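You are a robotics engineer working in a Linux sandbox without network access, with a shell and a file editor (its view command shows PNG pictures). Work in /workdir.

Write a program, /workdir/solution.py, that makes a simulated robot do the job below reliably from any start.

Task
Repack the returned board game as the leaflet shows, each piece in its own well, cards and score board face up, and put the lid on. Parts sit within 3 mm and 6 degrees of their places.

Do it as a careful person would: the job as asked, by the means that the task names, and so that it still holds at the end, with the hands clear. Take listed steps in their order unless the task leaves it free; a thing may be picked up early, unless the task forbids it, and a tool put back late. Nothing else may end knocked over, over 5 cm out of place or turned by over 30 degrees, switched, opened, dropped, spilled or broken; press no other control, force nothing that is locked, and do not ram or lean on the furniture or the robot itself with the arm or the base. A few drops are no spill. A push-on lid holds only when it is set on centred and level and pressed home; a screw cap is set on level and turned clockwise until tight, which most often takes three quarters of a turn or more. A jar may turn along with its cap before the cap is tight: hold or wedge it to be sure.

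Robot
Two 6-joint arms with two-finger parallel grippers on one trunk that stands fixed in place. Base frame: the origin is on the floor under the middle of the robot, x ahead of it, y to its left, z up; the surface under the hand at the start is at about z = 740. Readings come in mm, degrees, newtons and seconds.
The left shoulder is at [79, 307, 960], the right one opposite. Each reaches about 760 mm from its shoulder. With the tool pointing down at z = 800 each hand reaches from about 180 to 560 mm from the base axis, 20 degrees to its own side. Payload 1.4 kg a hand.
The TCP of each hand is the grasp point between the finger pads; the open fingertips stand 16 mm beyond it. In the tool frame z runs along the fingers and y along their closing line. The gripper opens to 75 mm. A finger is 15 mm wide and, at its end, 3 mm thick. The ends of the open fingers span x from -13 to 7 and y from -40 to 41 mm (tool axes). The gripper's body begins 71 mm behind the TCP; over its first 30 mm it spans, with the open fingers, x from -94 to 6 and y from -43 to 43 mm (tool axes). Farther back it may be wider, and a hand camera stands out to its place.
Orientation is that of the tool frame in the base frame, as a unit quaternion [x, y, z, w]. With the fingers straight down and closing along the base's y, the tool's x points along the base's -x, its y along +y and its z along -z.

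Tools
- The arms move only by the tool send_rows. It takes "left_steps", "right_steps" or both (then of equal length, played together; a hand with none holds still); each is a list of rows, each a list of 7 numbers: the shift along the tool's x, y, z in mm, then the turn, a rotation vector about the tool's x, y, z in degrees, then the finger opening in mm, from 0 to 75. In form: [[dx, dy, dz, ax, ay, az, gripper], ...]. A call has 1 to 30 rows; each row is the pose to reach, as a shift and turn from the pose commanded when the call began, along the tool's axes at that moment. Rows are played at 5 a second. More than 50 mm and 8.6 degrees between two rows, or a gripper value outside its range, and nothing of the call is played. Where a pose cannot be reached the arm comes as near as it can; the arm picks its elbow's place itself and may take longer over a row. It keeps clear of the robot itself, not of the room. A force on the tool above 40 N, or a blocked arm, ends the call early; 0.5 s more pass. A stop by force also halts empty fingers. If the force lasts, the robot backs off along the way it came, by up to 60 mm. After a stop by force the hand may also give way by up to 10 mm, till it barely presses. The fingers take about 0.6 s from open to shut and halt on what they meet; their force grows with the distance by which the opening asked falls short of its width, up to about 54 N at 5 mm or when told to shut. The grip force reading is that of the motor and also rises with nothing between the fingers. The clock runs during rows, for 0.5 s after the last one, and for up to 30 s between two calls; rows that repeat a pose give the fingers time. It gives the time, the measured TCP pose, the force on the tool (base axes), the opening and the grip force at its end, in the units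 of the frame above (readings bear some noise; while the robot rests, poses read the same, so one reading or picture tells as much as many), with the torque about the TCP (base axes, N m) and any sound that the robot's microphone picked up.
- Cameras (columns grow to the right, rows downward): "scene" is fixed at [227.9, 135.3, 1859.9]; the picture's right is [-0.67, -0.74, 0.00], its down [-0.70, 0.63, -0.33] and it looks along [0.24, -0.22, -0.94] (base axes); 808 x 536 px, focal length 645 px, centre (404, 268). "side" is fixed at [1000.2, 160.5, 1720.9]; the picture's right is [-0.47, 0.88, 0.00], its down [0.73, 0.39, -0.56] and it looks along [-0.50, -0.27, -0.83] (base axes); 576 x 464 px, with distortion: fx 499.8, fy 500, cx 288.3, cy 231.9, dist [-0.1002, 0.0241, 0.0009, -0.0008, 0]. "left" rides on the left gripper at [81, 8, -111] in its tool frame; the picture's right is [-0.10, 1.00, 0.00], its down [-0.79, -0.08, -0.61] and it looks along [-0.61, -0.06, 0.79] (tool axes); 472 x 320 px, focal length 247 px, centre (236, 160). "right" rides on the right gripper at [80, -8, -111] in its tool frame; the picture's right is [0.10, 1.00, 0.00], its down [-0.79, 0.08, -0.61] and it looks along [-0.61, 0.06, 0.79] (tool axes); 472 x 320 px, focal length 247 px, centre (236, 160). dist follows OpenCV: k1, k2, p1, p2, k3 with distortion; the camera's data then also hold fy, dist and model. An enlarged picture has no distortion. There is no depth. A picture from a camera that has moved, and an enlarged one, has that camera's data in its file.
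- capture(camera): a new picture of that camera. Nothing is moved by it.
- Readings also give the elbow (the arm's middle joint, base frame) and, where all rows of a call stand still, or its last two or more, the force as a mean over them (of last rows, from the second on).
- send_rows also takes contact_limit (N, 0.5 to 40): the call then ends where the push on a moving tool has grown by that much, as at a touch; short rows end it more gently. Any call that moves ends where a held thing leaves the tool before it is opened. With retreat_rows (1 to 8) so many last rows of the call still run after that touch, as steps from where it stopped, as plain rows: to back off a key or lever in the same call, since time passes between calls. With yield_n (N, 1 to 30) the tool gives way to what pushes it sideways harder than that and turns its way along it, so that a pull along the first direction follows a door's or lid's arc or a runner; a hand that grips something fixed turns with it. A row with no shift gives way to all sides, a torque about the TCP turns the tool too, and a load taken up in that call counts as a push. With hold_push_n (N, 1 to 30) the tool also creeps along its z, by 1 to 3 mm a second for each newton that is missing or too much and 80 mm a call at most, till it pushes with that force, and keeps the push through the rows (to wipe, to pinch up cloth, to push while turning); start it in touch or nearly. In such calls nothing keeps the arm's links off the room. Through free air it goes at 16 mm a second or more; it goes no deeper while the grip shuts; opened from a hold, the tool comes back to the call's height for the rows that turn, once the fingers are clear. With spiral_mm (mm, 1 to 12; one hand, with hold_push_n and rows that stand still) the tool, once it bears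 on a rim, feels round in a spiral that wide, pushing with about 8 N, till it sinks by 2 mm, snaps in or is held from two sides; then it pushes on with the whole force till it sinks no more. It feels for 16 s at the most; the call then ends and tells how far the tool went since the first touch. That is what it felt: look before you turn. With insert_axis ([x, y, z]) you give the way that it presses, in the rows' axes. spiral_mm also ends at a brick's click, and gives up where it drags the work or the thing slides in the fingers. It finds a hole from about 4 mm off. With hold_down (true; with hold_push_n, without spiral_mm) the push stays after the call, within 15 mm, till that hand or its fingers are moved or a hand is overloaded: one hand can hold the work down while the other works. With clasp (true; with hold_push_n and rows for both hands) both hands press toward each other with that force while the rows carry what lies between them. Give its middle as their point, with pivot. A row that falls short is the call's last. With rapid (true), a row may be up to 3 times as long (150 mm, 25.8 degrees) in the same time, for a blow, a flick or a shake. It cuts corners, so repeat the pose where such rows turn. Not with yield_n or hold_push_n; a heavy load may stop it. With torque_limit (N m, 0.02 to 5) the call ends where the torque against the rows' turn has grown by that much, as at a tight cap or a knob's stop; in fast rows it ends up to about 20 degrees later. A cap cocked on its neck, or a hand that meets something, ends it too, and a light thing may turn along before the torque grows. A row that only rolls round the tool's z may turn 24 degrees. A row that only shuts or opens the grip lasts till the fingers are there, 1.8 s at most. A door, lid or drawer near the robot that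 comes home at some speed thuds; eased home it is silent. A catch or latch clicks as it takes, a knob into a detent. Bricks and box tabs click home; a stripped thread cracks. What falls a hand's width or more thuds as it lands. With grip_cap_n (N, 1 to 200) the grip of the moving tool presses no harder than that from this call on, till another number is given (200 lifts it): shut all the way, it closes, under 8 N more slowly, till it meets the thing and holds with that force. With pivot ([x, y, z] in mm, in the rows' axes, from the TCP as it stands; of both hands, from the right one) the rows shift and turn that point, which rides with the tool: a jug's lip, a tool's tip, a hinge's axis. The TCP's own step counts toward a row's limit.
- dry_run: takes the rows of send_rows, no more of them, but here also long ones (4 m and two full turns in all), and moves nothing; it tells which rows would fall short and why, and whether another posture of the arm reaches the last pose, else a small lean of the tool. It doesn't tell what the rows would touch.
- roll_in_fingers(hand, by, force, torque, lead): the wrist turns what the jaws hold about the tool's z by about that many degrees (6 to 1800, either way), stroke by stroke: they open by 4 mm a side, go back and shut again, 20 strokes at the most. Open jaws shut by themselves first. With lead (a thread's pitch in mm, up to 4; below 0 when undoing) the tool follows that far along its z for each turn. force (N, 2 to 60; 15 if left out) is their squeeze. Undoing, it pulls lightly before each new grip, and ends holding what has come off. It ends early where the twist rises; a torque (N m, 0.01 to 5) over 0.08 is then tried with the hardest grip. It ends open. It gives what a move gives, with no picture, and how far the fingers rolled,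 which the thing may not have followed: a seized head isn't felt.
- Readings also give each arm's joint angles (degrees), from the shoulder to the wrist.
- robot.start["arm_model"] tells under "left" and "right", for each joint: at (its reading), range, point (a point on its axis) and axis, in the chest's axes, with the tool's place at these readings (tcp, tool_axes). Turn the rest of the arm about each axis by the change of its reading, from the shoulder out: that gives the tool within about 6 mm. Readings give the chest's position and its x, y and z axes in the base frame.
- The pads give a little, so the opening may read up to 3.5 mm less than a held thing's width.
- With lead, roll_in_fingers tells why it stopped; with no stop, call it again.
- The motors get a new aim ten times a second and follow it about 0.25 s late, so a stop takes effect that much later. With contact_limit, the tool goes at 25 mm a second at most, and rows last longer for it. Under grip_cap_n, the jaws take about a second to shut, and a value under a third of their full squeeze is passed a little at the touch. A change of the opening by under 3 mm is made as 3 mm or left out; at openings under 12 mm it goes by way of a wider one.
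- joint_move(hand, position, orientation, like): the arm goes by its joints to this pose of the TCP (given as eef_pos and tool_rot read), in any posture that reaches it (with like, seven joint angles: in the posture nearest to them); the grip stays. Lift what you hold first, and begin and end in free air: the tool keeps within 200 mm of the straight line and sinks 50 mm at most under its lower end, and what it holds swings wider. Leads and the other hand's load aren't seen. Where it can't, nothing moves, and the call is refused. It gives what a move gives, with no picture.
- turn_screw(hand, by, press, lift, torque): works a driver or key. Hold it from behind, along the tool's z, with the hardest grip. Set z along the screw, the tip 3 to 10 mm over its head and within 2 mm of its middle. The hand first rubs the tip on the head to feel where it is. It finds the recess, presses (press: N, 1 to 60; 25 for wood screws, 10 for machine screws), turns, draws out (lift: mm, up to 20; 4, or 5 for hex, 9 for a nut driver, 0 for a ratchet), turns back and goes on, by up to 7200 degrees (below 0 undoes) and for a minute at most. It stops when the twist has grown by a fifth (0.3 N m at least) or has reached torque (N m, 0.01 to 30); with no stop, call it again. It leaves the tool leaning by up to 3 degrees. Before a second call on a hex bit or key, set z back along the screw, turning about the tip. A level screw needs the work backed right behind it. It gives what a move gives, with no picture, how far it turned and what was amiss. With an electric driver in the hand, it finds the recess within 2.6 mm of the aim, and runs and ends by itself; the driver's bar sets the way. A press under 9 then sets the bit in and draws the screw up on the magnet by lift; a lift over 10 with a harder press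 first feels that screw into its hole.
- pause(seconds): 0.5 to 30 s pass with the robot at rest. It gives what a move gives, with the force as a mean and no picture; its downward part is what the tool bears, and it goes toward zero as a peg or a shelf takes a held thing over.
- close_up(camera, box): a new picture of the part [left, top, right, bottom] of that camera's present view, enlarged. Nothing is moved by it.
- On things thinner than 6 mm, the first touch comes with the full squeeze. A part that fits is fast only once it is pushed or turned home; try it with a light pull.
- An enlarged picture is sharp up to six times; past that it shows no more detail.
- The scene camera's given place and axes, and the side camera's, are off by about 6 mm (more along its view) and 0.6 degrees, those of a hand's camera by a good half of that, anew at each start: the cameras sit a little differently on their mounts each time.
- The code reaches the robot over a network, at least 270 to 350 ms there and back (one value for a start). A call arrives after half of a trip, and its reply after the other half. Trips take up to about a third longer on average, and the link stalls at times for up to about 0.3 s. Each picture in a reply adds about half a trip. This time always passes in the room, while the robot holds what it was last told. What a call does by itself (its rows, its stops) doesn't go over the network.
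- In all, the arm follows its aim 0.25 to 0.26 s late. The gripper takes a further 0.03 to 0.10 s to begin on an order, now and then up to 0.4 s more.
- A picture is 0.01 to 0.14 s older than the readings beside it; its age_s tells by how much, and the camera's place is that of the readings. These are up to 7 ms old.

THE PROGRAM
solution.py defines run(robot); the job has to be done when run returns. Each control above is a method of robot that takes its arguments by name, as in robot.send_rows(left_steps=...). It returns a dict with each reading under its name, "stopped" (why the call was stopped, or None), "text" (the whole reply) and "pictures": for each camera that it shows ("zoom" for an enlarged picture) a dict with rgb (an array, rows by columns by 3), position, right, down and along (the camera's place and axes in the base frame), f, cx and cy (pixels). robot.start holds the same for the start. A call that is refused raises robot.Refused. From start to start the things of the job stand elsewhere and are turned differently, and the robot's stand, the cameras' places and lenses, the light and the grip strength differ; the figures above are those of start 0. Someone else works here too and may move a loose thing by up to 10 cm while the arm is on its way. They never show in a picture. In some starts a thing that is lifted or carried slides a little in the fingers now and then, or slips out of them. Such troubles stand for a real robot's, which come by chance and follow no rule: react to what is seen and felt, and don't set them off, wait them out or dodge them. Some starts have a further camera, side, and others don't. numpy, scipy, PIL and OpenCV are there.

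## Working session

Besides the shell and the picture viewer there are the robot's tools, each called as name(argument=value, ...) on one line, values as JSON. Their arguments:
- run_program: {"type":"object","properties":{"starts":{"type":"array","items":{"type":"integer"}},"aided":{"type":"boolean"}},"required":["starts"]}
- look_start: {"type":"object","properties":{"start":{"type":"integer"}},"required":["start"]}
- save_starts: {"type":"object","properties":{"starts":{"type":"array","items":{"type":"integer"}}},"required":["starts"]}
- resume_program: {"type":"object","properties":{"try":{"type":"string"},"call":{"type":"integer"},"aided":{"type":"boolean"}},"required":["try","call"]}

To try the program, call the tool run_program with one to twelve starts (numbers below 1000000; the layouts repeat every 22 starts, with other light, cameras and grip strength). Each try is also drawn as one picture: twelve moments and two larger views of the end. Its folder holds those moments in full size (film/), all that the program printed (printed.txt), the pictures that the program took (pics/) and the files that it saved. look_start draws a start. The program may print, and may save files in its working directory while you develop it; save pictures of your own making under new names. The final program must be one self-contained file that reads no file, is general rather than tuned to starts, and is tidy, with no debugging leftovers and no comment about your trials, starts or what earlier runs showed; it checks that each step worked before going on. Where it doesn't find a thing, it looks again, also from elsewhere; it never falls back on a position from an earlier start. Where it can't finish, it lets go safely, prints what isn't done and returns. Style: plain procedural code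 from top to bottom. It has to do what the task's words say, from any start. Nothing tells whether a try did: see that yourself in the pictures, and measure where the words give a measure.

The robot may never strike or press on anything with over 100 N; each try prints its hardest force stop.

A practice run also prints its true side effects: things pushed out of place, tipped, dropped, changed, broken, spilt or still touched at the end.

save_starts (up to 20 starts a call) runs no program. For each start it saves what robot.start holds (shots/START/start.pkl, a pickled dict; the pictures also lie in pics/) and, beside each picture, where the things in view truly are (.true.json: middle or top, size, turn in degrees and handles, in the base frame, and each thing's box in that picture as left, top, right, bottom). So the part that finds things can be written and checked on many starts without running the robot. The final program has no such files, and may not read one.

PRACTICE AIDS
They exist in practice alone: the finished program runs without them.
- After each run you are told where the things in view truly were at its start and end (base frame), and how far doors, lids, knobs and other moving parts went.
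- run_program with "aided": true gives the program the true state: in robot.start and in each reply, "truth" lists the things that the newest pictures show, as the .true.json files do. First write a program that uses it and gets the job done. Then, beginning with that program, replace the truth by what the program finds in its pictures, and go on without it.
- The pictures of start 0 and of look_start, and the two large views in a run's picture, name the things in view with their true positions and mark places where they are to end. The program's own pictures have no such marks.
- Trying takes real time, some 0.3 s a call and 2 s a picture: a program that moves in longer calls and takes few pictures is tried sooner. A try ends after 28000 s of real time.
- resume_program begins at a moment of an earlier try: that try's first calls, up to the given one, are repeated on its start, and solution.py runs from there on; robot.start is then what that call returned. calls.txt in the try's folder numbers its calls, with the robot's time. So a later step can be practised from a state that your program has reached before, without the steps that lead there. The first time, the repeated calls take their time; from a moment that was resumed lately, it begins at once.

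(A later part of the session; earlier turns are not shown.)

```bash
cd /workdir && for s in 145 149; do echo "=== $s"; cut -c1-220 runs/068_start$s/log.txt | head -90; done
```

```text
=== 145
search scene lid [ 586. -360.  756.] -> lid [('lid', [0.63])]
  fit 1 scene lid f1929 n284 share 0.88 step [-3.78 -1.29 -3.82] [-0.11 -0.17 -0.87] chi 0.9 
search scene box [460. -30. 740.] -> box [('box', [0.7])]
  fit 2 scene box f1838 n706 share 0.85 step [-3.12 -0.03 -1.49] [-0.05  0.03 -1.1 ] chi 0.6 
search scene timer [366.   322.67 775.  ] -> timer [('timer', [0.79, 0.48]), ('green pawn', [0.47, 0.5])]
  fit 3 scene timer f2759 n111 share 0.81 step [-1.03 -0.61  1.25] [ 0.33 -0.06 -0.04] chi 2.1 
search scene purple card pack [502. 108. 749.] -> purple card pack [('purple card pack', [0.87])]
  fit 4 scene purple card pack f2759 n256 share 1.00 step [0.37 0.15 0.07] [0.04 0.08 1.39] chi 0.6 
search scene green pawn [632. 374. 756.] -> green pawn [('green pawn', [0.94, 0.6])]
  fit 5 scene green pawn f2758 n85 share 0.98 step [-0.05 -0.14 -0.12] [-0.04  0.17  0.01] chi 1.1 
search scene orange card pack [274. 270. 749.] -> orange card pack [('orange card pack', [0.85])]
  fit 6 scene orange card pack f2758 n264 share 0.73 step [ 0.23 -0.11 -0.69] [-0.03 -0.   -2.08] chi 0.6 
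search scene score board [ 346. -288.  746.] -> score board [('score board', [0.7])]
  fit 7 scene score board f2363 n419 share 0.99 step [0.02 1.7  0.58] [-0.07 -0.1  -0.63] chi 1.1 
search scene blue pawn [426. 256. 756.] -> blue pawn [('blue pawn', [0.93, 0.51])]
  fit 8 scene blue pawn f2759 n74 share 0.97 step [ 0.09 -0.31 -0.44] [-0.14 -0.01 -0.01] chi 1.1 
search scene yellow pawn [406. 156. 756.] -> yellow pawn [('yellow pawn', [0.87, 0.47])]
  fit 9 scene yellow pawn f2759 n73 share 0.95 step [ 0.28  0.09 -0.07] [-0.06  0.09  0.01] chi 0.7 
search scene red pawn [540. 222. 756.] -> red pawn [('first die', [0.57]), ('second die', [0.57]), ('red pawn', [0.91, 0.54])]
  fit 10 scene red pawn f2759 n76 share 1.00 step [ 0.39  0.1  -0.06] [ 0.    0.01 -0.02] chi 0.1 
search scene tub [776. 256. 753.] -> tub [('tub', [0.78, 0.36, 0.05])]
  fit 11 scene tub f2761 n179 share 0.97 step [-0.56  0.62 -0.17] [0.01 0.04 0.02] chi 0.3 
  fit 12 left box f247 n592 share 0.76 step [-12.54 -15.22  -6.79] [-0.72  2.09 -2.62] chi 1.2 
  fit 13 left box f247 n431 share 0.64 step [ 6.74 11.96 -6.29] [ 0.64 -3.36 -0.22] chi 3.8 
  fit 14 left box f247 n616 share 0.83 step [ 4.4   4.94 -2.46] [ 0.08 -0.17  0.25] chi 2.5 
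  fit 15 left box f247 n474 share 0.69 step [ 2.58 -1.89  3.84] [-0.12 -0.29  0.18] chi 1.2 
  fit 16 left box f247 n658 share 0.84 step [-1.45 -1.36 -0.22] [-0.11  0.02 -0.07] chi 0.7 
  fit 17 left box f247 n621 share 0.92 step [ 0.12 -1.21  0.2 ] [-0.1   0.2   0.02] chi 1.0 
  fit 18 right box f247 n617 share 0.90 step [-6.75 -1.31 -7.53] [-0.92  2.4   2.2 ] chi 1.1 
  fit 19 right box f247 n608 share 0.95 step [ 0.51 -1.39 -0.81] [-0.15 -0.2   0.12] chi 0.6 
  fit 20 right box f247 n517 share 0.96 step [ 0.92  0.97 -1.28] [-0.58  0.5  -0.25] chi 1.7 
  fit 21 right box f247 n658 share 0.86 step [ 2.94 -1.36  0.56] [-0.11 -0.12 -0.03] chi 0.9 
  fit 22 right box f247 n563 share 0.88 step [ 0.78  0.83 -0.02] [0.06 0.21 0.02] chi 1.1 
  fit 23 right box f247 n629 share 0.89 step [ 0.75  0.63 -0.01] [ 0.07 -0.13 -0.04] chi 1.0 
  fit 24 left box f247 n598 share 0.76 step [-0.12  0.17  0.14] [ 0.42  0.48 -0.08] chi 0.4 
  fit 25 left box f247 n441 share 0.64 step [ 0.35  1.05 -1.99] [ 0.29 -0.5   0.05] chi 0.7 
  fit 26 left box f247 n621 share 0.84 step [ 2.05  1.64 -0.84] [-0.07 -0.06  0.23] chi 1.2 
  fit 27 left box f247 n461 share 0.70 step [ 0.9  -1.15  1.62] [-0.25  0.03  0.04] chi 1.0 
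  fit 28 left box f247 n654 share 0.85 step [ 1.1  -1.01  0.19] [-0.04 -0.11 -0.01] chi 0.6 
  fit 29 left box f247 n620 share 0.91 step [-0.15 -1.41  0.21] [-0.13  0.03 -0.01] chi 0.7 
  fit 30 right box f247 n632 share 0.90 step [0.66 0.35 0.41] [ 0.11 -0.01 -0.44] chi 0.3 
  fit 31 right box f247 n617 share 0.95 step [ 0.2  -0.25 -0.46] [-0.08 -0.25  0.16] chi 0.5 
  fit 32 right box f247 n511 share 0.96 step [ 0.21 -1.53 -0.52] [-0.27  0.   -0.26] chi 0.6 
  fit 33 right box f247 n664 share 0.86 step [-0.23 -0.85  0.12] [-0.08  0.02 -0.01] chi 0.5 
  fit 34 right box f247 n564 share 0.88 step [ 0.3   0.37 -0.38] [0.06 0.1  0.03] chi 0.7 
  fit 35 right box f247 n630 share 0.89 step [0.99 0.28 0.24] [ 0.04 -0.18 -0.04] chi 0.9 
  fit 36 left None f593 n104 share 0.95 step [-0.02 -0.1   1.87] [-0.01 -0.06 -0.04] chi 1.3 
  fit 37 left None f742 n100 share 0.82 step [0.04 0.01 0.05] [ 0.01 -0.07 -0.05] chi 0.8 
  fit 38 right None f580 n104 share 0.94 step [-0.3  -0.53  3.36] [ 0.09 -0.02  0.04] chi 2.1 
  fit 39 right None f720 n102 share 0.85 step [ 0.03 -0.04  0.03] [ 0.01 -0.06  0.07] chi 0.7 
  fit 40 scene box f1966 n706 share 0.87 step [ 0.03 -0.97 -0.75] [-0.01 -0.01 -0.28] chi 0.4 
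search left first die [554. 226. 749.] -> first die [('first die', [0.53]), ('second die', [0.53])]
search left first die [732. 190. 749.] -> first die [('first die', [0.21]), ('second die', [0.21])]
search left first die [556. 224. 749.] -> first die [('first die', [0.52]), ('second die', [0.52])]
search right first die [612.  28. 749.] -> first die [('first die', [0.13]), ('second die', [0.13])]
search right first die [526. 206. 749.] -> first die [('first die', [0.5]), ('second die', [0.5])]
search left first die [554. 226. 749.] -> first die [('first die', [0.52]), ('second die', [0.52])]
search left first die [ 376. -602.  749.] -> first die [('first die', [0.0]), ('second die', [0.0])]
search right first die [530. 202. 749.] -> first die [('first die', [0.52]), ('second die', [0.52])]
search right first die [ 708. -120.  749.] -> first die [('first die', [0.13]), ('second die', [0.13])]
search right first die [766.  46. 749.] -> first die [('first die', [0.02]), ('second die', [0.02])]
search right first die [ 706. -150.  749.] -> first die [('first die', [0.13]), ('second die', [0.13])]
search left first die [728. 196. 749.] -> first die [('first die', [0.18]), ('second die', [0.18])]
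  fit 41 left box f247 n538 share 0.90 step [-1.6   0.47 -0.55] [0.05 0.21 0.02] chi 1.5 
  fit 42 left box f781 n113 share 0.92 step [ 0.01 -0.1  -0.38] [ 0.13 -0.02  0.02] chi 1.6 
  fit 43 left first die f781 n123 share 0.32 step [-0.54  3.01  0.11] [-0.02  0.07  0.01] chi 0.9 REJECT
SEAT first die False 0.32 [0. 0. 0.]  t=184/119
NEAR first die 0.36 0.86 [352.15 -71.48 770.99] [0.1  0.58 0.81] t=184/123
  fit 44 left first die f995 n36 share 0.86 step [ 1.57  0.21 -0.33] [ -0.6   -5.78 -17.2 ] chi 1.5 
  fit 45 left box f317 n223 share 0.93 step [ 0.05 -0.46  0.54] [ 0.13 -0.18 -0.07] chi 1.1 
  fit 46 left first die f976 n89 share 0.09 step [-0.68 -1.05 -0.9 ] [ 0.19 -0.06  0.  ] chi 0.3 REJECT
  again first die [0.3] [0.37, 0.14]
  fit 47 left first die f976 n82 share 0.37 step [32.45 -6.92 10.59] [ 0.16  0.77 10.77] chi 2.4 REJECT
  fit 48 right box f247 n487 share 0.85 step [ 1.41 -0.92 -0.28] [-0.01 -0.03 -0.04] chi 1.7 
  fit 49 right box f1232 n65 share 0.94 step [-0.07 -0.05 -0.2 ] [-0.16 -0.05 -0.01] chi 1.2 
  fit 50 right first die f1232 n76 share 0.01 step [ 2.18 -3.92 -0.23] [ 0.03 -0.01 -0.11] chi 1.4 REJECT
SEAT first die False 0.01 [ 0.  0. -0.]  t=211/135
NEAR first die 0.34 0.17 [350.2  -65.47 771.04] [0.1  0.58 0.81] t=211/139
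  fit 51 right box f299 n504 share 0.84 step [-1.25 -0.27 -0.29] [-0.18  0.03 -0.1 ] chi 1.7 
  fit 52 right box f852 n100 share 0.82 step [-0.28  0.17  0.22] [-0.05  0.03  0.05] chi 1.4 
  fit 53 right first die f852 n84 share 0.00 step [-1.75 -0.93 -0.21] [ 0.1  -0.08  1.25] chi 1.0 REJECT
SEAT first die False 0.0 [-0.  0.  0.]  t=221/142
NEAR first die 0.36 0.03 [491.48 -59.07 765.18] [ 0.1  -0.58  0.81] t=221/145
NEAR first die 0.41 0.4 [ 551.55 -306.43  769.79] [ 0.1  -0.58  0.81] t=229/150
NEAR first die 0.46 0.43 [ 549.48 -302.36  773.64] [0.15 0.27 0.95] t=235/155
NEAR first die 0.44 0.37 [ 554.89 -303.48  770.92] [0.15 0.27 0.95] t=243/159
NEAR first die 0.32 0.56 [ 333.67 -238.62  770.43] [-0.31  0.    0.95] t=259/167
  fit 54 right first die f1080 n71 share 0.56 step [-0.2   1.66 -2.11] [  9.63 -20.14   3.01] chi 1.9 
  fit 55 right first die f1053 n154 share 0.12 step [ 0.94  0.86 -2.05] [-3.6  -1.74 -3.09] chi 0.8 REJECT
  again first die [0.29] [0.49, 0.55]
=== 149
search scene timer [ 517.56 -403.33  775.  ] -> timer [('timer', [0.03, 0.08])]
search scene yellow pawn [774.   18.  747.6] -> yellow pawn [('yellow pawn', [0.09, 0.12])]
search scene yellow pawn [784.   68.  747.6] -> yellow pawn [('yellow pawn', [0.07, 0.09])]
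search scene timer [182.67 596.44 751.  ] -> timer [('timer', [0.03, 0.22])]
search scene yellow pawn [ 778.  -194.   747.6] -> yellow pawn [('yellow pawn', [0.31, 0.35]), ('tub', [0.18, 0.21, 0.02])]
search scene yellow pawn [ 856.  -218.   747.6] -> yellow pawn [('yellow pawn', [0.23, 0.31])]
search scene yellow pawn [ 770. -198.  756.] -> yellow pawn [('yellow pawn', [0.32, 0.35]), ('tub', [0.18, 0.21, 0.02])]
search scene yellow pawn [766.  10. 756.] -> yellow pawn [('yellow pawn', [0.3, 0.43])]
search scene yellow pawn [ 850. -210.  756.] -> yellow pawn [('yellow pawn', [0.23, 0.31])]
search scene timer [185.11 574.44 751.  ] -> timer [('timer', [0.17, 0.23])]
search scene timer [825.56  41.56 751.  ] -> timer [('timer', [0.02, 0.15])]
search scene timer [ 554.22 -403.33  751.  ] -> timer [('timer', [0.02, 0.08])]
search scene timer [840.22 151.56 775.  ] -> timer [('timer', [0.0, 0.0])]
search scene timer [ 781.56 -146.67  775.  ] -> timer [('timer', [0.01, 0.02])]
search scene timer [ 427.11 -132.    775.  ] -> timer [('timer', [0.0, 0.0])]
search scene tub [ 776. -132.  753.] -> tub [('tub', [0.02, 0.02, 0.0])]
search left purple card pack [628. 156. 749.] -> purple card pack [('purple card pack', [0.84])]
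  fit 1 left purple card pack f1385 n237 share 0.97 step [10.02 -3.51 -8.77] [-0.58  1.05  0.31] chi 1.0 
search left lid [ 610. -384.  756.] -> lid [('lid', [0.75])]
  fit 2 left lid f929 n216 share 0.76 step [ 5.42 -5.75 -3.54] [ 0.29 -0.05 -0.86] chi 1.3 
search left box [760.  90. 740.] -> box [('box', [0.32])]
search left green pawn [376.   92.  747.6] -> green pawn [('green pawn', [0.93, 0.86])]
  fit 3 left green pawn f1131 n141 share 0.89 step [-0.47  1.54  1.95] [ 0.26  0.15 -0.05] chi 2.5 
search left timer [842.67 508.44 751.  ] -> timer [('timer', [0.0, 0.01])]
search left orange card pack [628. -48. 749.] -> orange card pack [('orange card pack', [0.91])]
  fit 4 left orange card pack f1482 n160 share 0.99 step [-0.5  -0.62 -0.19] [ 0.07 -0.11 -0.72] chi 0.8 
search left timer [850.   356.89 751.  ] -> timer [('timer', [0.0, 0.0])]
search left first die [412. 316. 749.] -> first die [('first die', [0.76]), ('second die', [0.76]), ('red pawn', [0.59, 0.45])]
  fit 5 left first die f1075 n129 share 0.78 step [-0.09  0.18 -0.19] [-0.02  0.05  5.07] chi 0.6 
search left tub [548.  72. 753.] -> tub [('yellow pawn', [0.41, 0.46]), ('tub', [0.73, 0.52, 0.1])]
  fit 6 left tub f1352 n181 share 0.83 step [ 0.46 -0.61  0.01] [0.08 0.08 0.12] chi 0.7 
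search left timer [669.11  92.89 751.  ] -> timer [('timer', [0.08, 0.08])]
search left box [412. -96. 740.] -> box [('box', [0.35])]
search left blue pawn [500.  404.  747.6] -> blue pawn [('blue pawn', [0.93, 0.81])]
  fit 7 left blue pawn f1095 n120 share 0.99 step [-0.07  0.1   0.51] [0.01 0.25 0.  ] chi 1.7 
search left timer [ 671.56 -127.11  751.  ] -> timer [('timer', [0.1, 0.08])]
search left red pawn [484.  188.  747.6] -> red pawn [('red pawn', [0.9, 0.93]), ('second die', [0.54])]
  fit 8 left red pawn f1273 n130 share 0.99 step [-0.28  0.37  0.36] [-0.08 -0.05 -0.5 ] chi 0.6 
search left timer [757.11 488.89 775.  ] -> timer [('timer', [0.0, 0.0])]
search left yellow pawn [646. 332. 756.] -> yellow pawn [('yellow pawn', [0.4, 0.5])]
search left yellow pawn [672.  328.  747.6] -> yellow pawn [('yellow pawn', [0.91, 0.76])]
  fit 9 left yellow pawn f1482 n125 share 0.87 step [ 0.45 -0.15  0.59] [0.03 0.09 0.12] chi 1.1 
search left timer [603.11 149.11 775.  ] -> timer [('timer', [0.06, 0.05])]
search left timer [598.22 -41.56 775.  ] -> timer [('timer', [0.03, 0.06])]
search left score board [ 718. -216.  746.] -> score board [('score board', [0.33])]
search left second die [566. 440. 749.] -> second die [('second die', [0.78])]
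  fit 10 left second die f1347 n133 share 0.87 step [ 0.92  0.18 -0.69] [-0.09  0.07  4.62] chi 0.9 
search left timer [358.67 139.33 775.  ] -> timer [('timer', [0.35, 0.41])]
search left score board [ 850. -480.  746.] -> score board [('score board', [0.0])]
search left timer [344.   105.11 751.  ] -> timer [('timer', [0.2, 0.41])]
search left timer [353.78  46.44 751.  ] -> timer [('timer', [0.4, 0.42])]
search left timer [319.56 149.11 775.  ] -> timer [('timer', [0.19, 0.0])]
search left box [328. -90. 740.] -> box [('box', [0.37])]
search left box [184. 204. 740.] -> box [('box', [0.19])]
search left timer [744.89 545.11 751.  ] -> timer [('timer', [0.05, 0.1])]
search left timer [713.11 537.78 751.  ] -> timer [('timer', [0.04, 0.08])]
search left box [364. 630. 740.] -> box [('box', [0.27])]
search left timer [ 400.22 -154.    775.  ] -> timer [('timer', [0.06, 0.05])]
search left timer [439.33 149.11 775.  ] -> timer [('timer', [0.0, 0.0])]
search left timer [ 417.33 -171.11  775.  ] -> timer [('timer', [0.06, 0.06])]
search right box [388. -66. 740.] -> box [('box', [0.52])]
search right box [ 736. -156.  740.] -> box [('box', [0.35])]
search right box [808. 126. 740.] -> box [('box', [0.25])]
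search right box [730.  -6. 740.] -> box [('box', [0.29])]
search right timer [ 698.44 -481.56  751.  ] -> timer [('timer', [0.05, 0.09])]
search right timer [ 686.22 -462.    751.  ] -> timer [('timer', [0.07, 0.12])]
search right score board [ 586. -204.  746.] -> score board [('score board', [0.58])]
  fit 11 right score board f601 n397 share 0.87 step [ 2.45  2.63 -4.69] [ 0.11  0.22 -0.32] chi 0.5 
search right timer [ 700.89 -528.    751.  ] -> timer [('timer', [0.0, 0.03])]
search right timer [ 813.33 -486.44  751.  ] -> timer [('timer', [0.12, 0.42])]
search right timer [ 718.   -317.78  775.  ] -> timer [('timer', [0.35, 0.34])]
search right timer [ 647.11 -510.89  775.  ] -> timer [('timer', [0.01, 0.02])]
search right timer [ 737.56 -440.    775.  ] -> timer [('timer', [0.3, 0.4])]
search right box [352. -90. 740.] -> box [('box', [0.86])]
search right timer [ 434.44 -161.33  751.  ] -> timer [('timer', [0.0, 0.19])]
search right timer [ 370.89 -383.78  775.  ] -> timer [('timer', [0.0, 0.0])]
search right timer [ 422.22 -410.67  751.  ] -> timer [('timer', [0.0, 0.01])]
search right timer [ 385.56 -396.    751.  ] -> timer [('timer', [0.0, 0.0])]
search right timer [ 466.22 -156.44  751.  ] -> timer [('timer', [0.01, 0.08])]
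search right timer [ 407.56 -198.    775.  ] -> timer [('timer', [0.02, 0.11])]
search right timer [456.44 -31.78 775.  ] -> timer [('timer', [0.08, 0.07])]
search right timer [ 446.67 -515.78  775.  ] -> timer [('timer', [0.0, 0.0])]
search left timer [353.78  46.44 775.  ] -> timer [('timer', [0.78, 0.68])]
  fit 12 left timer f928 n140 share 0.94 step [-0.8   0.53  0.39] [-0.7  -0.23 -0.12] chi 2.9 
search left box [766.  66. 740.] -> box [('box', [0.37])]
search left box [ 778. -156.  740.] -> box [('box', [0.27])]
search left box [ 418. -114.  740.] -> box [('box', [0.4])]
search left box [ 310. -222.  740.] -> box [('box', [0.12])]
search right box [ 688. -144.  740.] -> box [('box', [0.23])]
search right box [712. 150. 740.] -> box [('box', [0.2])]
```

```bash
cd /workdir && cat src/p6_search.py
```

```text
# ---------------------------------------------------------------- finding the things

WORK_MIDDLE, WORK_HALF = np.array([520.0, 0]), np.array([335.0, 640])
TILTS = [turn(Z, way) @ turn(Y, tilt * DEG) @ turn(Z, -way)
         for tilt, count in ((0, 1), (18, 6), (36, 9)) for way in around(count)]
LOOKOUTS = (("left", 560, 280), ("left", 330, 330), ("right", 600, -330), ("right", 330, -300),
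            ("left", 420, 20), ("right", 640, -20), ("left", 700, 420))


def lying_ways(thing, rest, place, fineness, coarsest=15 * DEG):
    """Poses of a thing at rest at a place, turned every way that makes a difference."""
    upright = abs(rest[2, 2]) > 0.99
    if upright and thing.round:
        return on_table(*place[:2]) @ rest[None]
    span = 2 * np.pi / (len(thing.turns) if upright else len(thing.turns) // len(EVERY_WAY))
    step = min(fineness / thing.size.max(), coarsest)
    return on_table(*place[:2]) @ turn(Z, around(int(span / step), span)) @ rest


def is_taken(w, place):
    """Whether a thing that has been found already stands at a place."""
    return any(gaps(np.r_[place[:2], pose[2, 3]], (pose, half)) < 4
               for pose, half in solids_of(w, [thing for thing in w.things if not thing.holder]))


def best_match(w, view, thing, rest, near, reach):
    """The score and the pose of a thing at rest within reach of a pose."""
    if thing.size.max() > 100:
        poses = shift(*near[:3, 3]) @ turn(Z, np.arange(-8, 9, 2) * DEG) @ shift(*-near[:3, 3]) @ near
    else:
        poses = lying_ways(thing, rest, near[:3, 3], 6)
    return match(w, view, thing, poses, reach)[0]


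def tipping(thing, pose, other):
    """The least angle by which a thing has to be tipped from one pose to lie as in another."""
    return np.arccos(np.clip(((pose @ thing.turns)[:, 2, :3] @ other[2, :3]).max(), -1, 1))


def rest_of(thing, pose):
    """The way of lying on the table that is most like a pose."""
    return min(thing.rests, key=lambda rest: tipping(thing, pose, rest))


def is_on_mat(thing, pose):
    rest = rest_of(thing, pose)
    return pose[2, 3] < TABLE + rest[2, 3] + 4 and tipping(thing, pose, rest) < 8 * DEG


def is_in_box(w, pose):
    return w.box.found and gaps(pose[:3, 3], (pose_of(w, w.box), w.box.size / 2 + (0, 0, 50))) < 0


def best_start(w, view, thing, starts, doubt, reach):
    """Takes a thing to be at that one of several poses from which most of its edges fit, and gives that fit's share."""
    results = []
    for start in starts:
        suppose(w, thing, start, doubt, thing.holder)
        share = fit(w, view, thing, reach=reach, need=np.inf, surprise=3)
        results.append((thing.support * share ** 0.3, share, start))
    _, share, start = max(results, key=lambda result: result[0])
    suppose(w, thing, start, doubt, thing.holder)
    return share


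def settle_on(w, view, thing, matches):
    """Takes a thing to lie at that one of some matched poses where its edges fit best, unless that is doubtful."""
    score = max(score for score, _ in matches)
    starts = [pose for other, pose in matches if other > score - 0.15]
    best_start(w, view, thing, starts[0] @ turn(Z, around(2)) if thing is w.box else starts, flat_spread(6, 3), 5)
    pose, large = pose_of(w, thing), thing.size.max() > 100
    suppose(w, thing, pose, flat_spread(20, 10))
    # The edge of the mat, with the floor beyond it, may pass for one side of a large thing, but not for all of them.
    reach, points = (4, 90) if large else (2.5, 0)
    if fit(w, view, thing, reach=reach, need=np.inf) >= 0.5 and thing.support > points:
        fit(w, view, thing, reach=reach)
    else:
        suppose(w, thing, pose, flat_spread(5, 4))
        thing.found = score > 0.75 and not large


def search(w, view, wanted):
    """Looks for things all over a picture, and takes a closer look at each likely place."""
    hints = [(score, thing, rest, pose) for thing in wanted for rest in thing.rests
             for poses in [lying_ways(thing, rest, WORK_MIDDLE, 20)]
             for score, pose in match(w, view, thing, poses, WORK_HALF, from_above=True) if score > 0.25]
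    hints.sort(key=lambda hint: -hint[0] - hint[1].size.max() / 500)
    tried = []
    for _, thing, _, pose in hints:
        place = pose[:3, 3]
        if thing.found or is_taken(w, place) or any(thing is other and norm(place - at) < 12 for other, at in tried):
            continue
        large = thing.size.max() > 100
        rivals = {other.name: (other, near) for _, other, _, near in hints[::-1]
                  if not other.found and norm(near[:2, 3] - place[:2]) < 12 and (other.size.max() > 100) == large}
        tried += [(other, place) for other, _ in rivals.values()]
        close = take_close_view(w, view.camera, carry(pose, block(*thing.size)), 34)
        results = [(other, [best_match(w, close, other, rest, near, 14 if large else 24) for rest in other.rests])
                   for other, near in reversed(rivals.values())]
        winner, matches = max(results, key=lambda result: max(score for score, _ in result[1]))
        dbg("search", view.camera, thing.name, place, "->", winner.name, [(o.name, [round(s, 2) for s, _ in m]) for o, m in results])  #DBG
        matches = [(score, pose) for score, pose in matches
                   if score > (0.4 if large else 0.56) and not is_taken(w, pose[:3, 3])]
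        if matches:
            settle_on(w, close, winner, matches)


def table_colours(w, points):
    """The colours that the last overview shows at points of the table, and whether it shows them."""
    pixels = project(w.overview, carry(inv(w.value["scene"]), np.c_[points, np.full(len(points), TABLE)]))
    return sample(w.overview, pixels[None])[0], in_sight(w.overview, pixels, [], 1)


def find_leaflet(w):
    """Marks off the leaflet's stand: the large pale patch at the far side of the table."""
    grid = np.stack(np.meshgrid(np.arange(620, 900, 5.0), np.arange(-560, 560, 5.0), indexing="ij"), -1)
    rgb, seen = table_colours(w, grid.reshape(-1, 2))
    paper = (likeness(w.overview, rgb, "grey") > 0.5) & seen
    for pose, half in solids_of(w, w.things):
        paper &= gaps(np.c_[grid.reshape(-1, 2), np.full(len(rgb), pose[2, 3])], (pose, half)) > 8
    paper = cv2.morphologyEx(paper.reshape(grid.shape[:2]).astype(np.uint8), cv2.MORPH_OPEN, np.ones((2, 2), np.uint8))
    count, labels, stats, _ = cv2.connectedComponentsWithStats(paper)
    w.leaflet = shift(870, 0, TABLE + 150), np.array([150.0, 400, 150])
    if count > 1 and stats[1:, cv2.CC_STAT_AREA].max() > 300:
        sheet = labels == 1 + stats[1:, cv2.CC_STAT_AREA].argmax()
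        front = grid[sheet.argmax(0), np.arange(sheet.shape[1])][sheet.any(0)]
        slants = np.tan(np.arange(-25, 26) * DEG)
        slant = slants[np.argmin([np.mean(x - x.min()) for x in front[:, 0] - slants[:, None] * front[:, 1]])]
        axes = turn(Z, -np.arctan(slant))
        local = front @ axes[:2, :2]
        edge = np.percentile(local[:, 0], 20)
        low, high = local[local[:, 0] < edge + 40, 1].min(), local[local[:, 0] < edge + 40, 1].max()
        w.leaflet = axes @ shift(edge + 146, (low + high) / 2, TABLE + 150), np.array([150, (high - low) / 2 + 8, 150])


def still_there(w, thing):
    """Whether a thing lies where it did; a closer look decides where the overview shows the colour of the mat."""
    pose, view = pose_of(w, thing), w.overview
    outline = project(view, carry(inv(w.value["scene"]) @ pose, thing.parts[0][0]))
    outline = outline[hull(outline)[0]]
    inside = np.vstack([outline.mean(0) + share * (outline - outline.mean(0)) for share in (0.3, 0.55, 0.8)])
    clear = in_sight(view, inside, hand_outlines(w, view), 4)
    mat = (likeness(view, sample(view, inside[None]), "mat") * clear).mean()
    dbg("  there", thing.name, round(float(mat), 2)) if mat > (0.25 if thing.size.max() > 100 else 0.45) else None  #DBG
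    if mat < (0.25 if thing.size.max() > 100 else 0.45):
        return True
    return fit(w, view_of(w, "scene", thing, 20), thing, reach=5, need=0.5) >= 0.5


def survey(w):
    """Parks the arms, checks that the loose things are where they were, and looks for those that are not."""
    for hand in HANDS:
        park(w, hand)
    w.overview = take_view(w, "scene")
    loose = [thing for thing in w.things if not thing.packed and not thing.holder]
    for thing in loose:
        thing.found = thing.found and still_there(w, thing)
        if thing.die and not thing.found:
            thing.lines = []
    if w.pieces[-1].packed and not w.lid.found and is_in_box(w, pose_of(w, w.lid)):
        w.lid.found = follow(w, view_of(w, "scene", w.lid, 40), w.lid)
    search(w, w.overview, [thing for thing in loose if not thing.found and not thing.doubted])
    follow_box(w)
    if w.leaflet is None:
        find_leaflet(w)
    if not w.calibrated and w.box.found:
        calibrate(w)
    for piece in w.pieces:
        if w.box.found and not piece.found and pose_of(w, piece)[2, 3] > 0:
            search_near(w, piece, pose_of(w, piece)[:2, 3])
    for hand, x, y in LOOKOUTS:
        if all(thing.found for thing in loose):
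            break
        park(w, other_hand(hand))
        if go_and_see(w, hand, np.array([x, y, TABLE]), (400, 460)):
            search(w, take_view(w, hand), [thing for thing in loose if not thing.found])
    for piece in w.pieces:
        piece.doubted = False
        for base in (w.box, w.lid, w.pieces[-1]):
            if w.box.found and base.found and not base.packed and not piece.found:
                search_near(w, piece, pose_of(w, base)[:2, 3])


def other_hand(hand):
    return "left" if hand == "right" else "right"


def follow_box(w):
    """Keeps the packed pieces with the box."""
    for piece in w.pieces:
        if piece.packed:
            suppose(w, piece, nearest_turn(piece, pose_of(w, w.box) @ piece.seat, pose_of(w, piece)), spread(1, 2))


def perches(piece, seat):
    """Poses in the box in which one side of a long piece rests on the rim of its well."""
    low, high = extent(piece, seat)
    poses = []
    for quarter, length in enumerate(np.tile((high - low)[:2], 2)):
        if length > 40:
            foot = shift(*seat[:2, 3], low[2]) @ turn(Z, quarter * 90 * DEG) @ shift(-length / 2)
            poses.append(foot @ shift(2.5) @ turn(Y, -np.arcsin((piece.rim - low[2]) / length)) @ inv(foot) @ seat)
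    return poses


def is_seated(w, camera, piece):
    """Looks whether a piece lies in its well; one that is seen to rest on the rim counts as found there.

    A die on its edge has much the same outline as one that lies flat, so its pips must show too.
    """
    seat = nearest_turn(piece, piece.seat, inv(pose_of(w, w.box)) @ pose_of(w, piece))
    view = take_close_view(w, camera, carry(pose_of(w, w.box) @ seat, block(*piece.size)), 14)
    fit(w, view, w.box, need=0.5, surprise=5)

    def share_at(pose, need=np.inf):
        suppose(w, piece, pose_of(w, w.box) @ pose, spread((1, 1, 0.7), (1, 1, 2)))
        return fit(w, view, piece, reach=3, need=need)

    # From above the two look much alike, so what was seen before has the benefit of the doubt.
    favour = -0.1 if piece.perched else 0.2
    start = max([seat] + perches(piece, seat), key=lambda pose: share_at(pose) + favour * (pose is seat))
    share, piece.perched = share_at(start, 0.6), start is not seat
    piece.packed = share >= 0.6 and is_in_well(w, piece) and (not piece.die or read_pips(w, view, piece))
    piece.found = piece.packed or (piece.perched and share >= 0.6)
    dbg("SEAT", piece.name, piece.packed, round(share, 2), (inv(pose_of(w, w.box)) @ pose_of(w, piece) - seat)[:3, 3], "PERCH" * piece.perched)  #DBG
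    return piece.packed


def is_in_well(w, piece):
    pose = inv(pose_of(w, w.box)) @ pose_of(w, piece)
    level = tipping(piece, pose, piece.seat) < min(5 * DEG, 5.6 / piece.size.max())
    return level and (np.abs(pose - piece.seat)[:3, 3] < (3, 3, 2)).all()


def look_from_new_side(w, point, sides):
    """Takes a hand's camera to see a point from another side than those in the list, and gives that hand."""
    options = []
    for hand in HANDS:
        tools, costs = viewpoints(w, hand, point, (200, 250, 330))
        eyes = (tools @ w.value[hand])[:, :3, 3]
        costs = costs + norm(eyes - point, axis=1) / 100 + w.arms[hand].parked + 3 * bool(held_by(w, hand))
        costs += sum(4 * ramp(norm(eyes - side, axis=1), 140, 40) for side in sides)
        options += [(cost, hand, tool, eye) for cost, tool, eye in zip(costs, tools, eyes)]
    if not options:
        return None
    _, hand, tool, eye = cheapest(*options)
    sides.append(eye)
    take_over(w, hand)
    travel(w, hand, tool, 3)
    return hand


def is_explained(w, view, piece, pose):
    """Whether another piece shows a piece's colour where that would be in a picture."""
    to_camera = inv(camera_belief(w, view.camera)[0])
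    pixel, own = project(view, (to_camera @ pose)[None, :3, 3]), piece.parts[0][1].replace("mint", "green")
    return any(outside(pixel, project(view, carry(to_camera @ pose_of(w, other), points)))[0] < 4
               for other in w.pieces if other.found and other is not piece
               for points, colour in other.parts + other.marks if colour and colour.replace("mint", "green") == own)


def search_near(w, piece, place):
    """Looks from close by for a piece that may lie anyhow about a place: in the box, or on another thing."""
    point, sides = np.r_[place, TABLE + INSERT_TOP], []
    by_box = norm(place - pose_of(w, w.box)[:2, 3]) < 150
    for _ in range(3):
        hand = look_from_new_side(w, point, sides)
        if not hand:
            return
        if by_box:
            see(w, hand, w.box)
            if is_seated(w, hand, piece) or piece.found:
                return
        view = take_view(w, hand)
        hints = [hint for rest in piece.rests for hint in
                 match(w, view, piece, raised(lying_ways(piece, rest, place, 8), INSERT_TOP), 120, ground="any")]
        hints = [hint for hint in hints if hint[0] > 0.3 and not is_explained(w, view, piece, hint[1])]
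        if not hints:
            continue
        _, pose = max(hints, key=lambda hint: hint[0])
        view = take_close_view(w, hand, carry(pose, block(*piece.size)), 18)
        level = np.concatenate([lying_ways(piece, rest, (0, 0), 8, 22 * DEG) for rest in piece.rests])
        level[:, :3, 3] = 0
        starts = [match(w, view, piece, shift(*pose[:3, 3]) @ tilt @ level, 14, True, ground="any")[0][1]
                  for tilt in TILTS]
        share = best_start(w, view, piece, starts, spread(14, 12), 3.5)
        dbg("NEAR", piece.name, round(_, 2), round(share, 2), pose_of(w, piece)[:3, 3], pose_of(w, piece)[:3, 2])  #DBG
        if share >= 0.55:
            fit(w, view, piece, reach=3.5)
            hand = look_from_new_side(w, pose_of(w, piece)[:3, 3], sides)
            if hand and by_box:
                see(w, hand, w.box)
            if hand and follow(w, view_of(w, hand, piece, 18), piece):
                dbg("NEAR", piece.name, pose_of(w, piece)[:3, 3], pose_of(w, piece)[:3, 2])  #DBG
                if not is_in_well(w, piece) or is_seated(w, hand, piece) or piece.found:
                    return
        piece.found = False


# ---------------------------------------------------------------- measuring the robot's own errors

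def calibrate(w):
    """Looks at the box from several postures of each arm, and at the fingertips."""
    views = []
    for hand in HANDS:
        middle = pose_of(w, w.box)[:3, 3] + (0, 0, 30)
        tools, cost = viewpoints(w, hand, middle, (270, 330, 400), (-18, 0, 18), 48)
        if not len(tools):
            continue
        joints = true_joints(w, hand, tools) * (2, 1, 1, 1, 1.5, 0.6)
        chosen = [int(np.argmin(cost))]
        while len(chosen) < 6:
            chosen.append(int(np.argmax(norm(joints[:, None] - joints[chosen], axis=2).min(1) - 0.4 * cost)))
        for k in chosen[:1] + sorted(chosen[1:], key=lambda k: joints[k, 5]):
            try:
                travel(w, hand, tools[k], 3)
            except Trouble:
                continue
            view = take_view(w, hand)
            score, start = best_match(w, view, w.box, np.eye(4), pose_of(w, w.box), 45)
            if score > 0.2 and fit(w, view, w.box, start, 7, 0.6) >= 0.6:
                views.append((view, w.arms[hand].lead))
        park(w, hand)
    if len(views) < 4:
        w.box.found = False
        raise Trouble("the hands do not see the box where it was")
    # The first fits began far from the truth, so the same pictures are weighed once more.
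    known = {thing.name: pose_of(w, thing) for thing in w.things if thing.found}
    w.cov = w.first_cov.copy()
    for thing in w.things:
        if thing.found:
            suppose(w, thing, known[thing.name], flat_spread(10, 3))
    for view, lead in views:
        note_joints(w, view.camera, view.joints)
        w.arms[view.camera].lead = lead
        fit(w, view, w.box, reach=5, need=0.6)
    for hand in HANDS:
        note_joints(w, hand, PARKED)
        measure_fingers(w, hand)
    fit(w, view_of(w, "scene", w.box, 20), w.box, reach=6, need=0.6)
    w.calibrated = True


def measure_fingers(w, hand):
    """Finds where the camera sits on the hand, from the fingertips in its pictures."""
    for y in (300, 200, 400):
        travel(w, hand, on_table(330, y * HANDS[hand]) @ shift(z=170) @ DOWN)
        shares = []
        for opening in (70, 30):
            set_fingers(w, hand, opening, 3)
            pieces = hand_pieces(w.arms[hand].width + 0.2)
            tips = new_thing(None, (40, 40, 40), list(zip(pieces, ("dark", "dark", None, None))), holder=hand)
            view = take_close_view(w, hand, carry(tool_pose(w, hand), np.vstack(pieces[:2])), 8)
            shares.append(fit(w, view, tips, reach=9, need=0.7))
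        if min(shares) >= 0.7:
            break
    park(w, hand)
```

```bash
cd /workdir && ls runs/068_start145/pics | head -5; ls runs/068_start149/pics | head -5; python - <<'E'
import cv2,glob,numpy as np
ims=[]
for s in (145,149):
    f=sorted(glob.glob(f'runs/068_start{s}/pics/*scene.png'))
    print(f[:3])
    ims.append(cv2.imread(f[1] if len(f)>1 else f[0]))
h=max(i.shape[0] for i in ims)
ims=[cv2.copyMakeBorder(i,0,h-i.shape[0],0,0,0) for i in ims]
cv2.imwrite('v/a.png',np.hstack(ims))
E
```

```text
000_left.json
000_left.png
000_right.json
000_right.png
000_scene.json
000_left.json
000_left.png
000_right.json
000_right.png
000_scene.json
['runs/068_start145/pics/000_scene.png', 'runs/068_start145/pics/003_scene.png', 'runs/068_start145/pics/231_scene.png']
['runs/068_start149/pics/000_scene.png', 'runs/068_start149/pics/003_scene.png', 'runs/068_start149/pics/128_scene.png']
```

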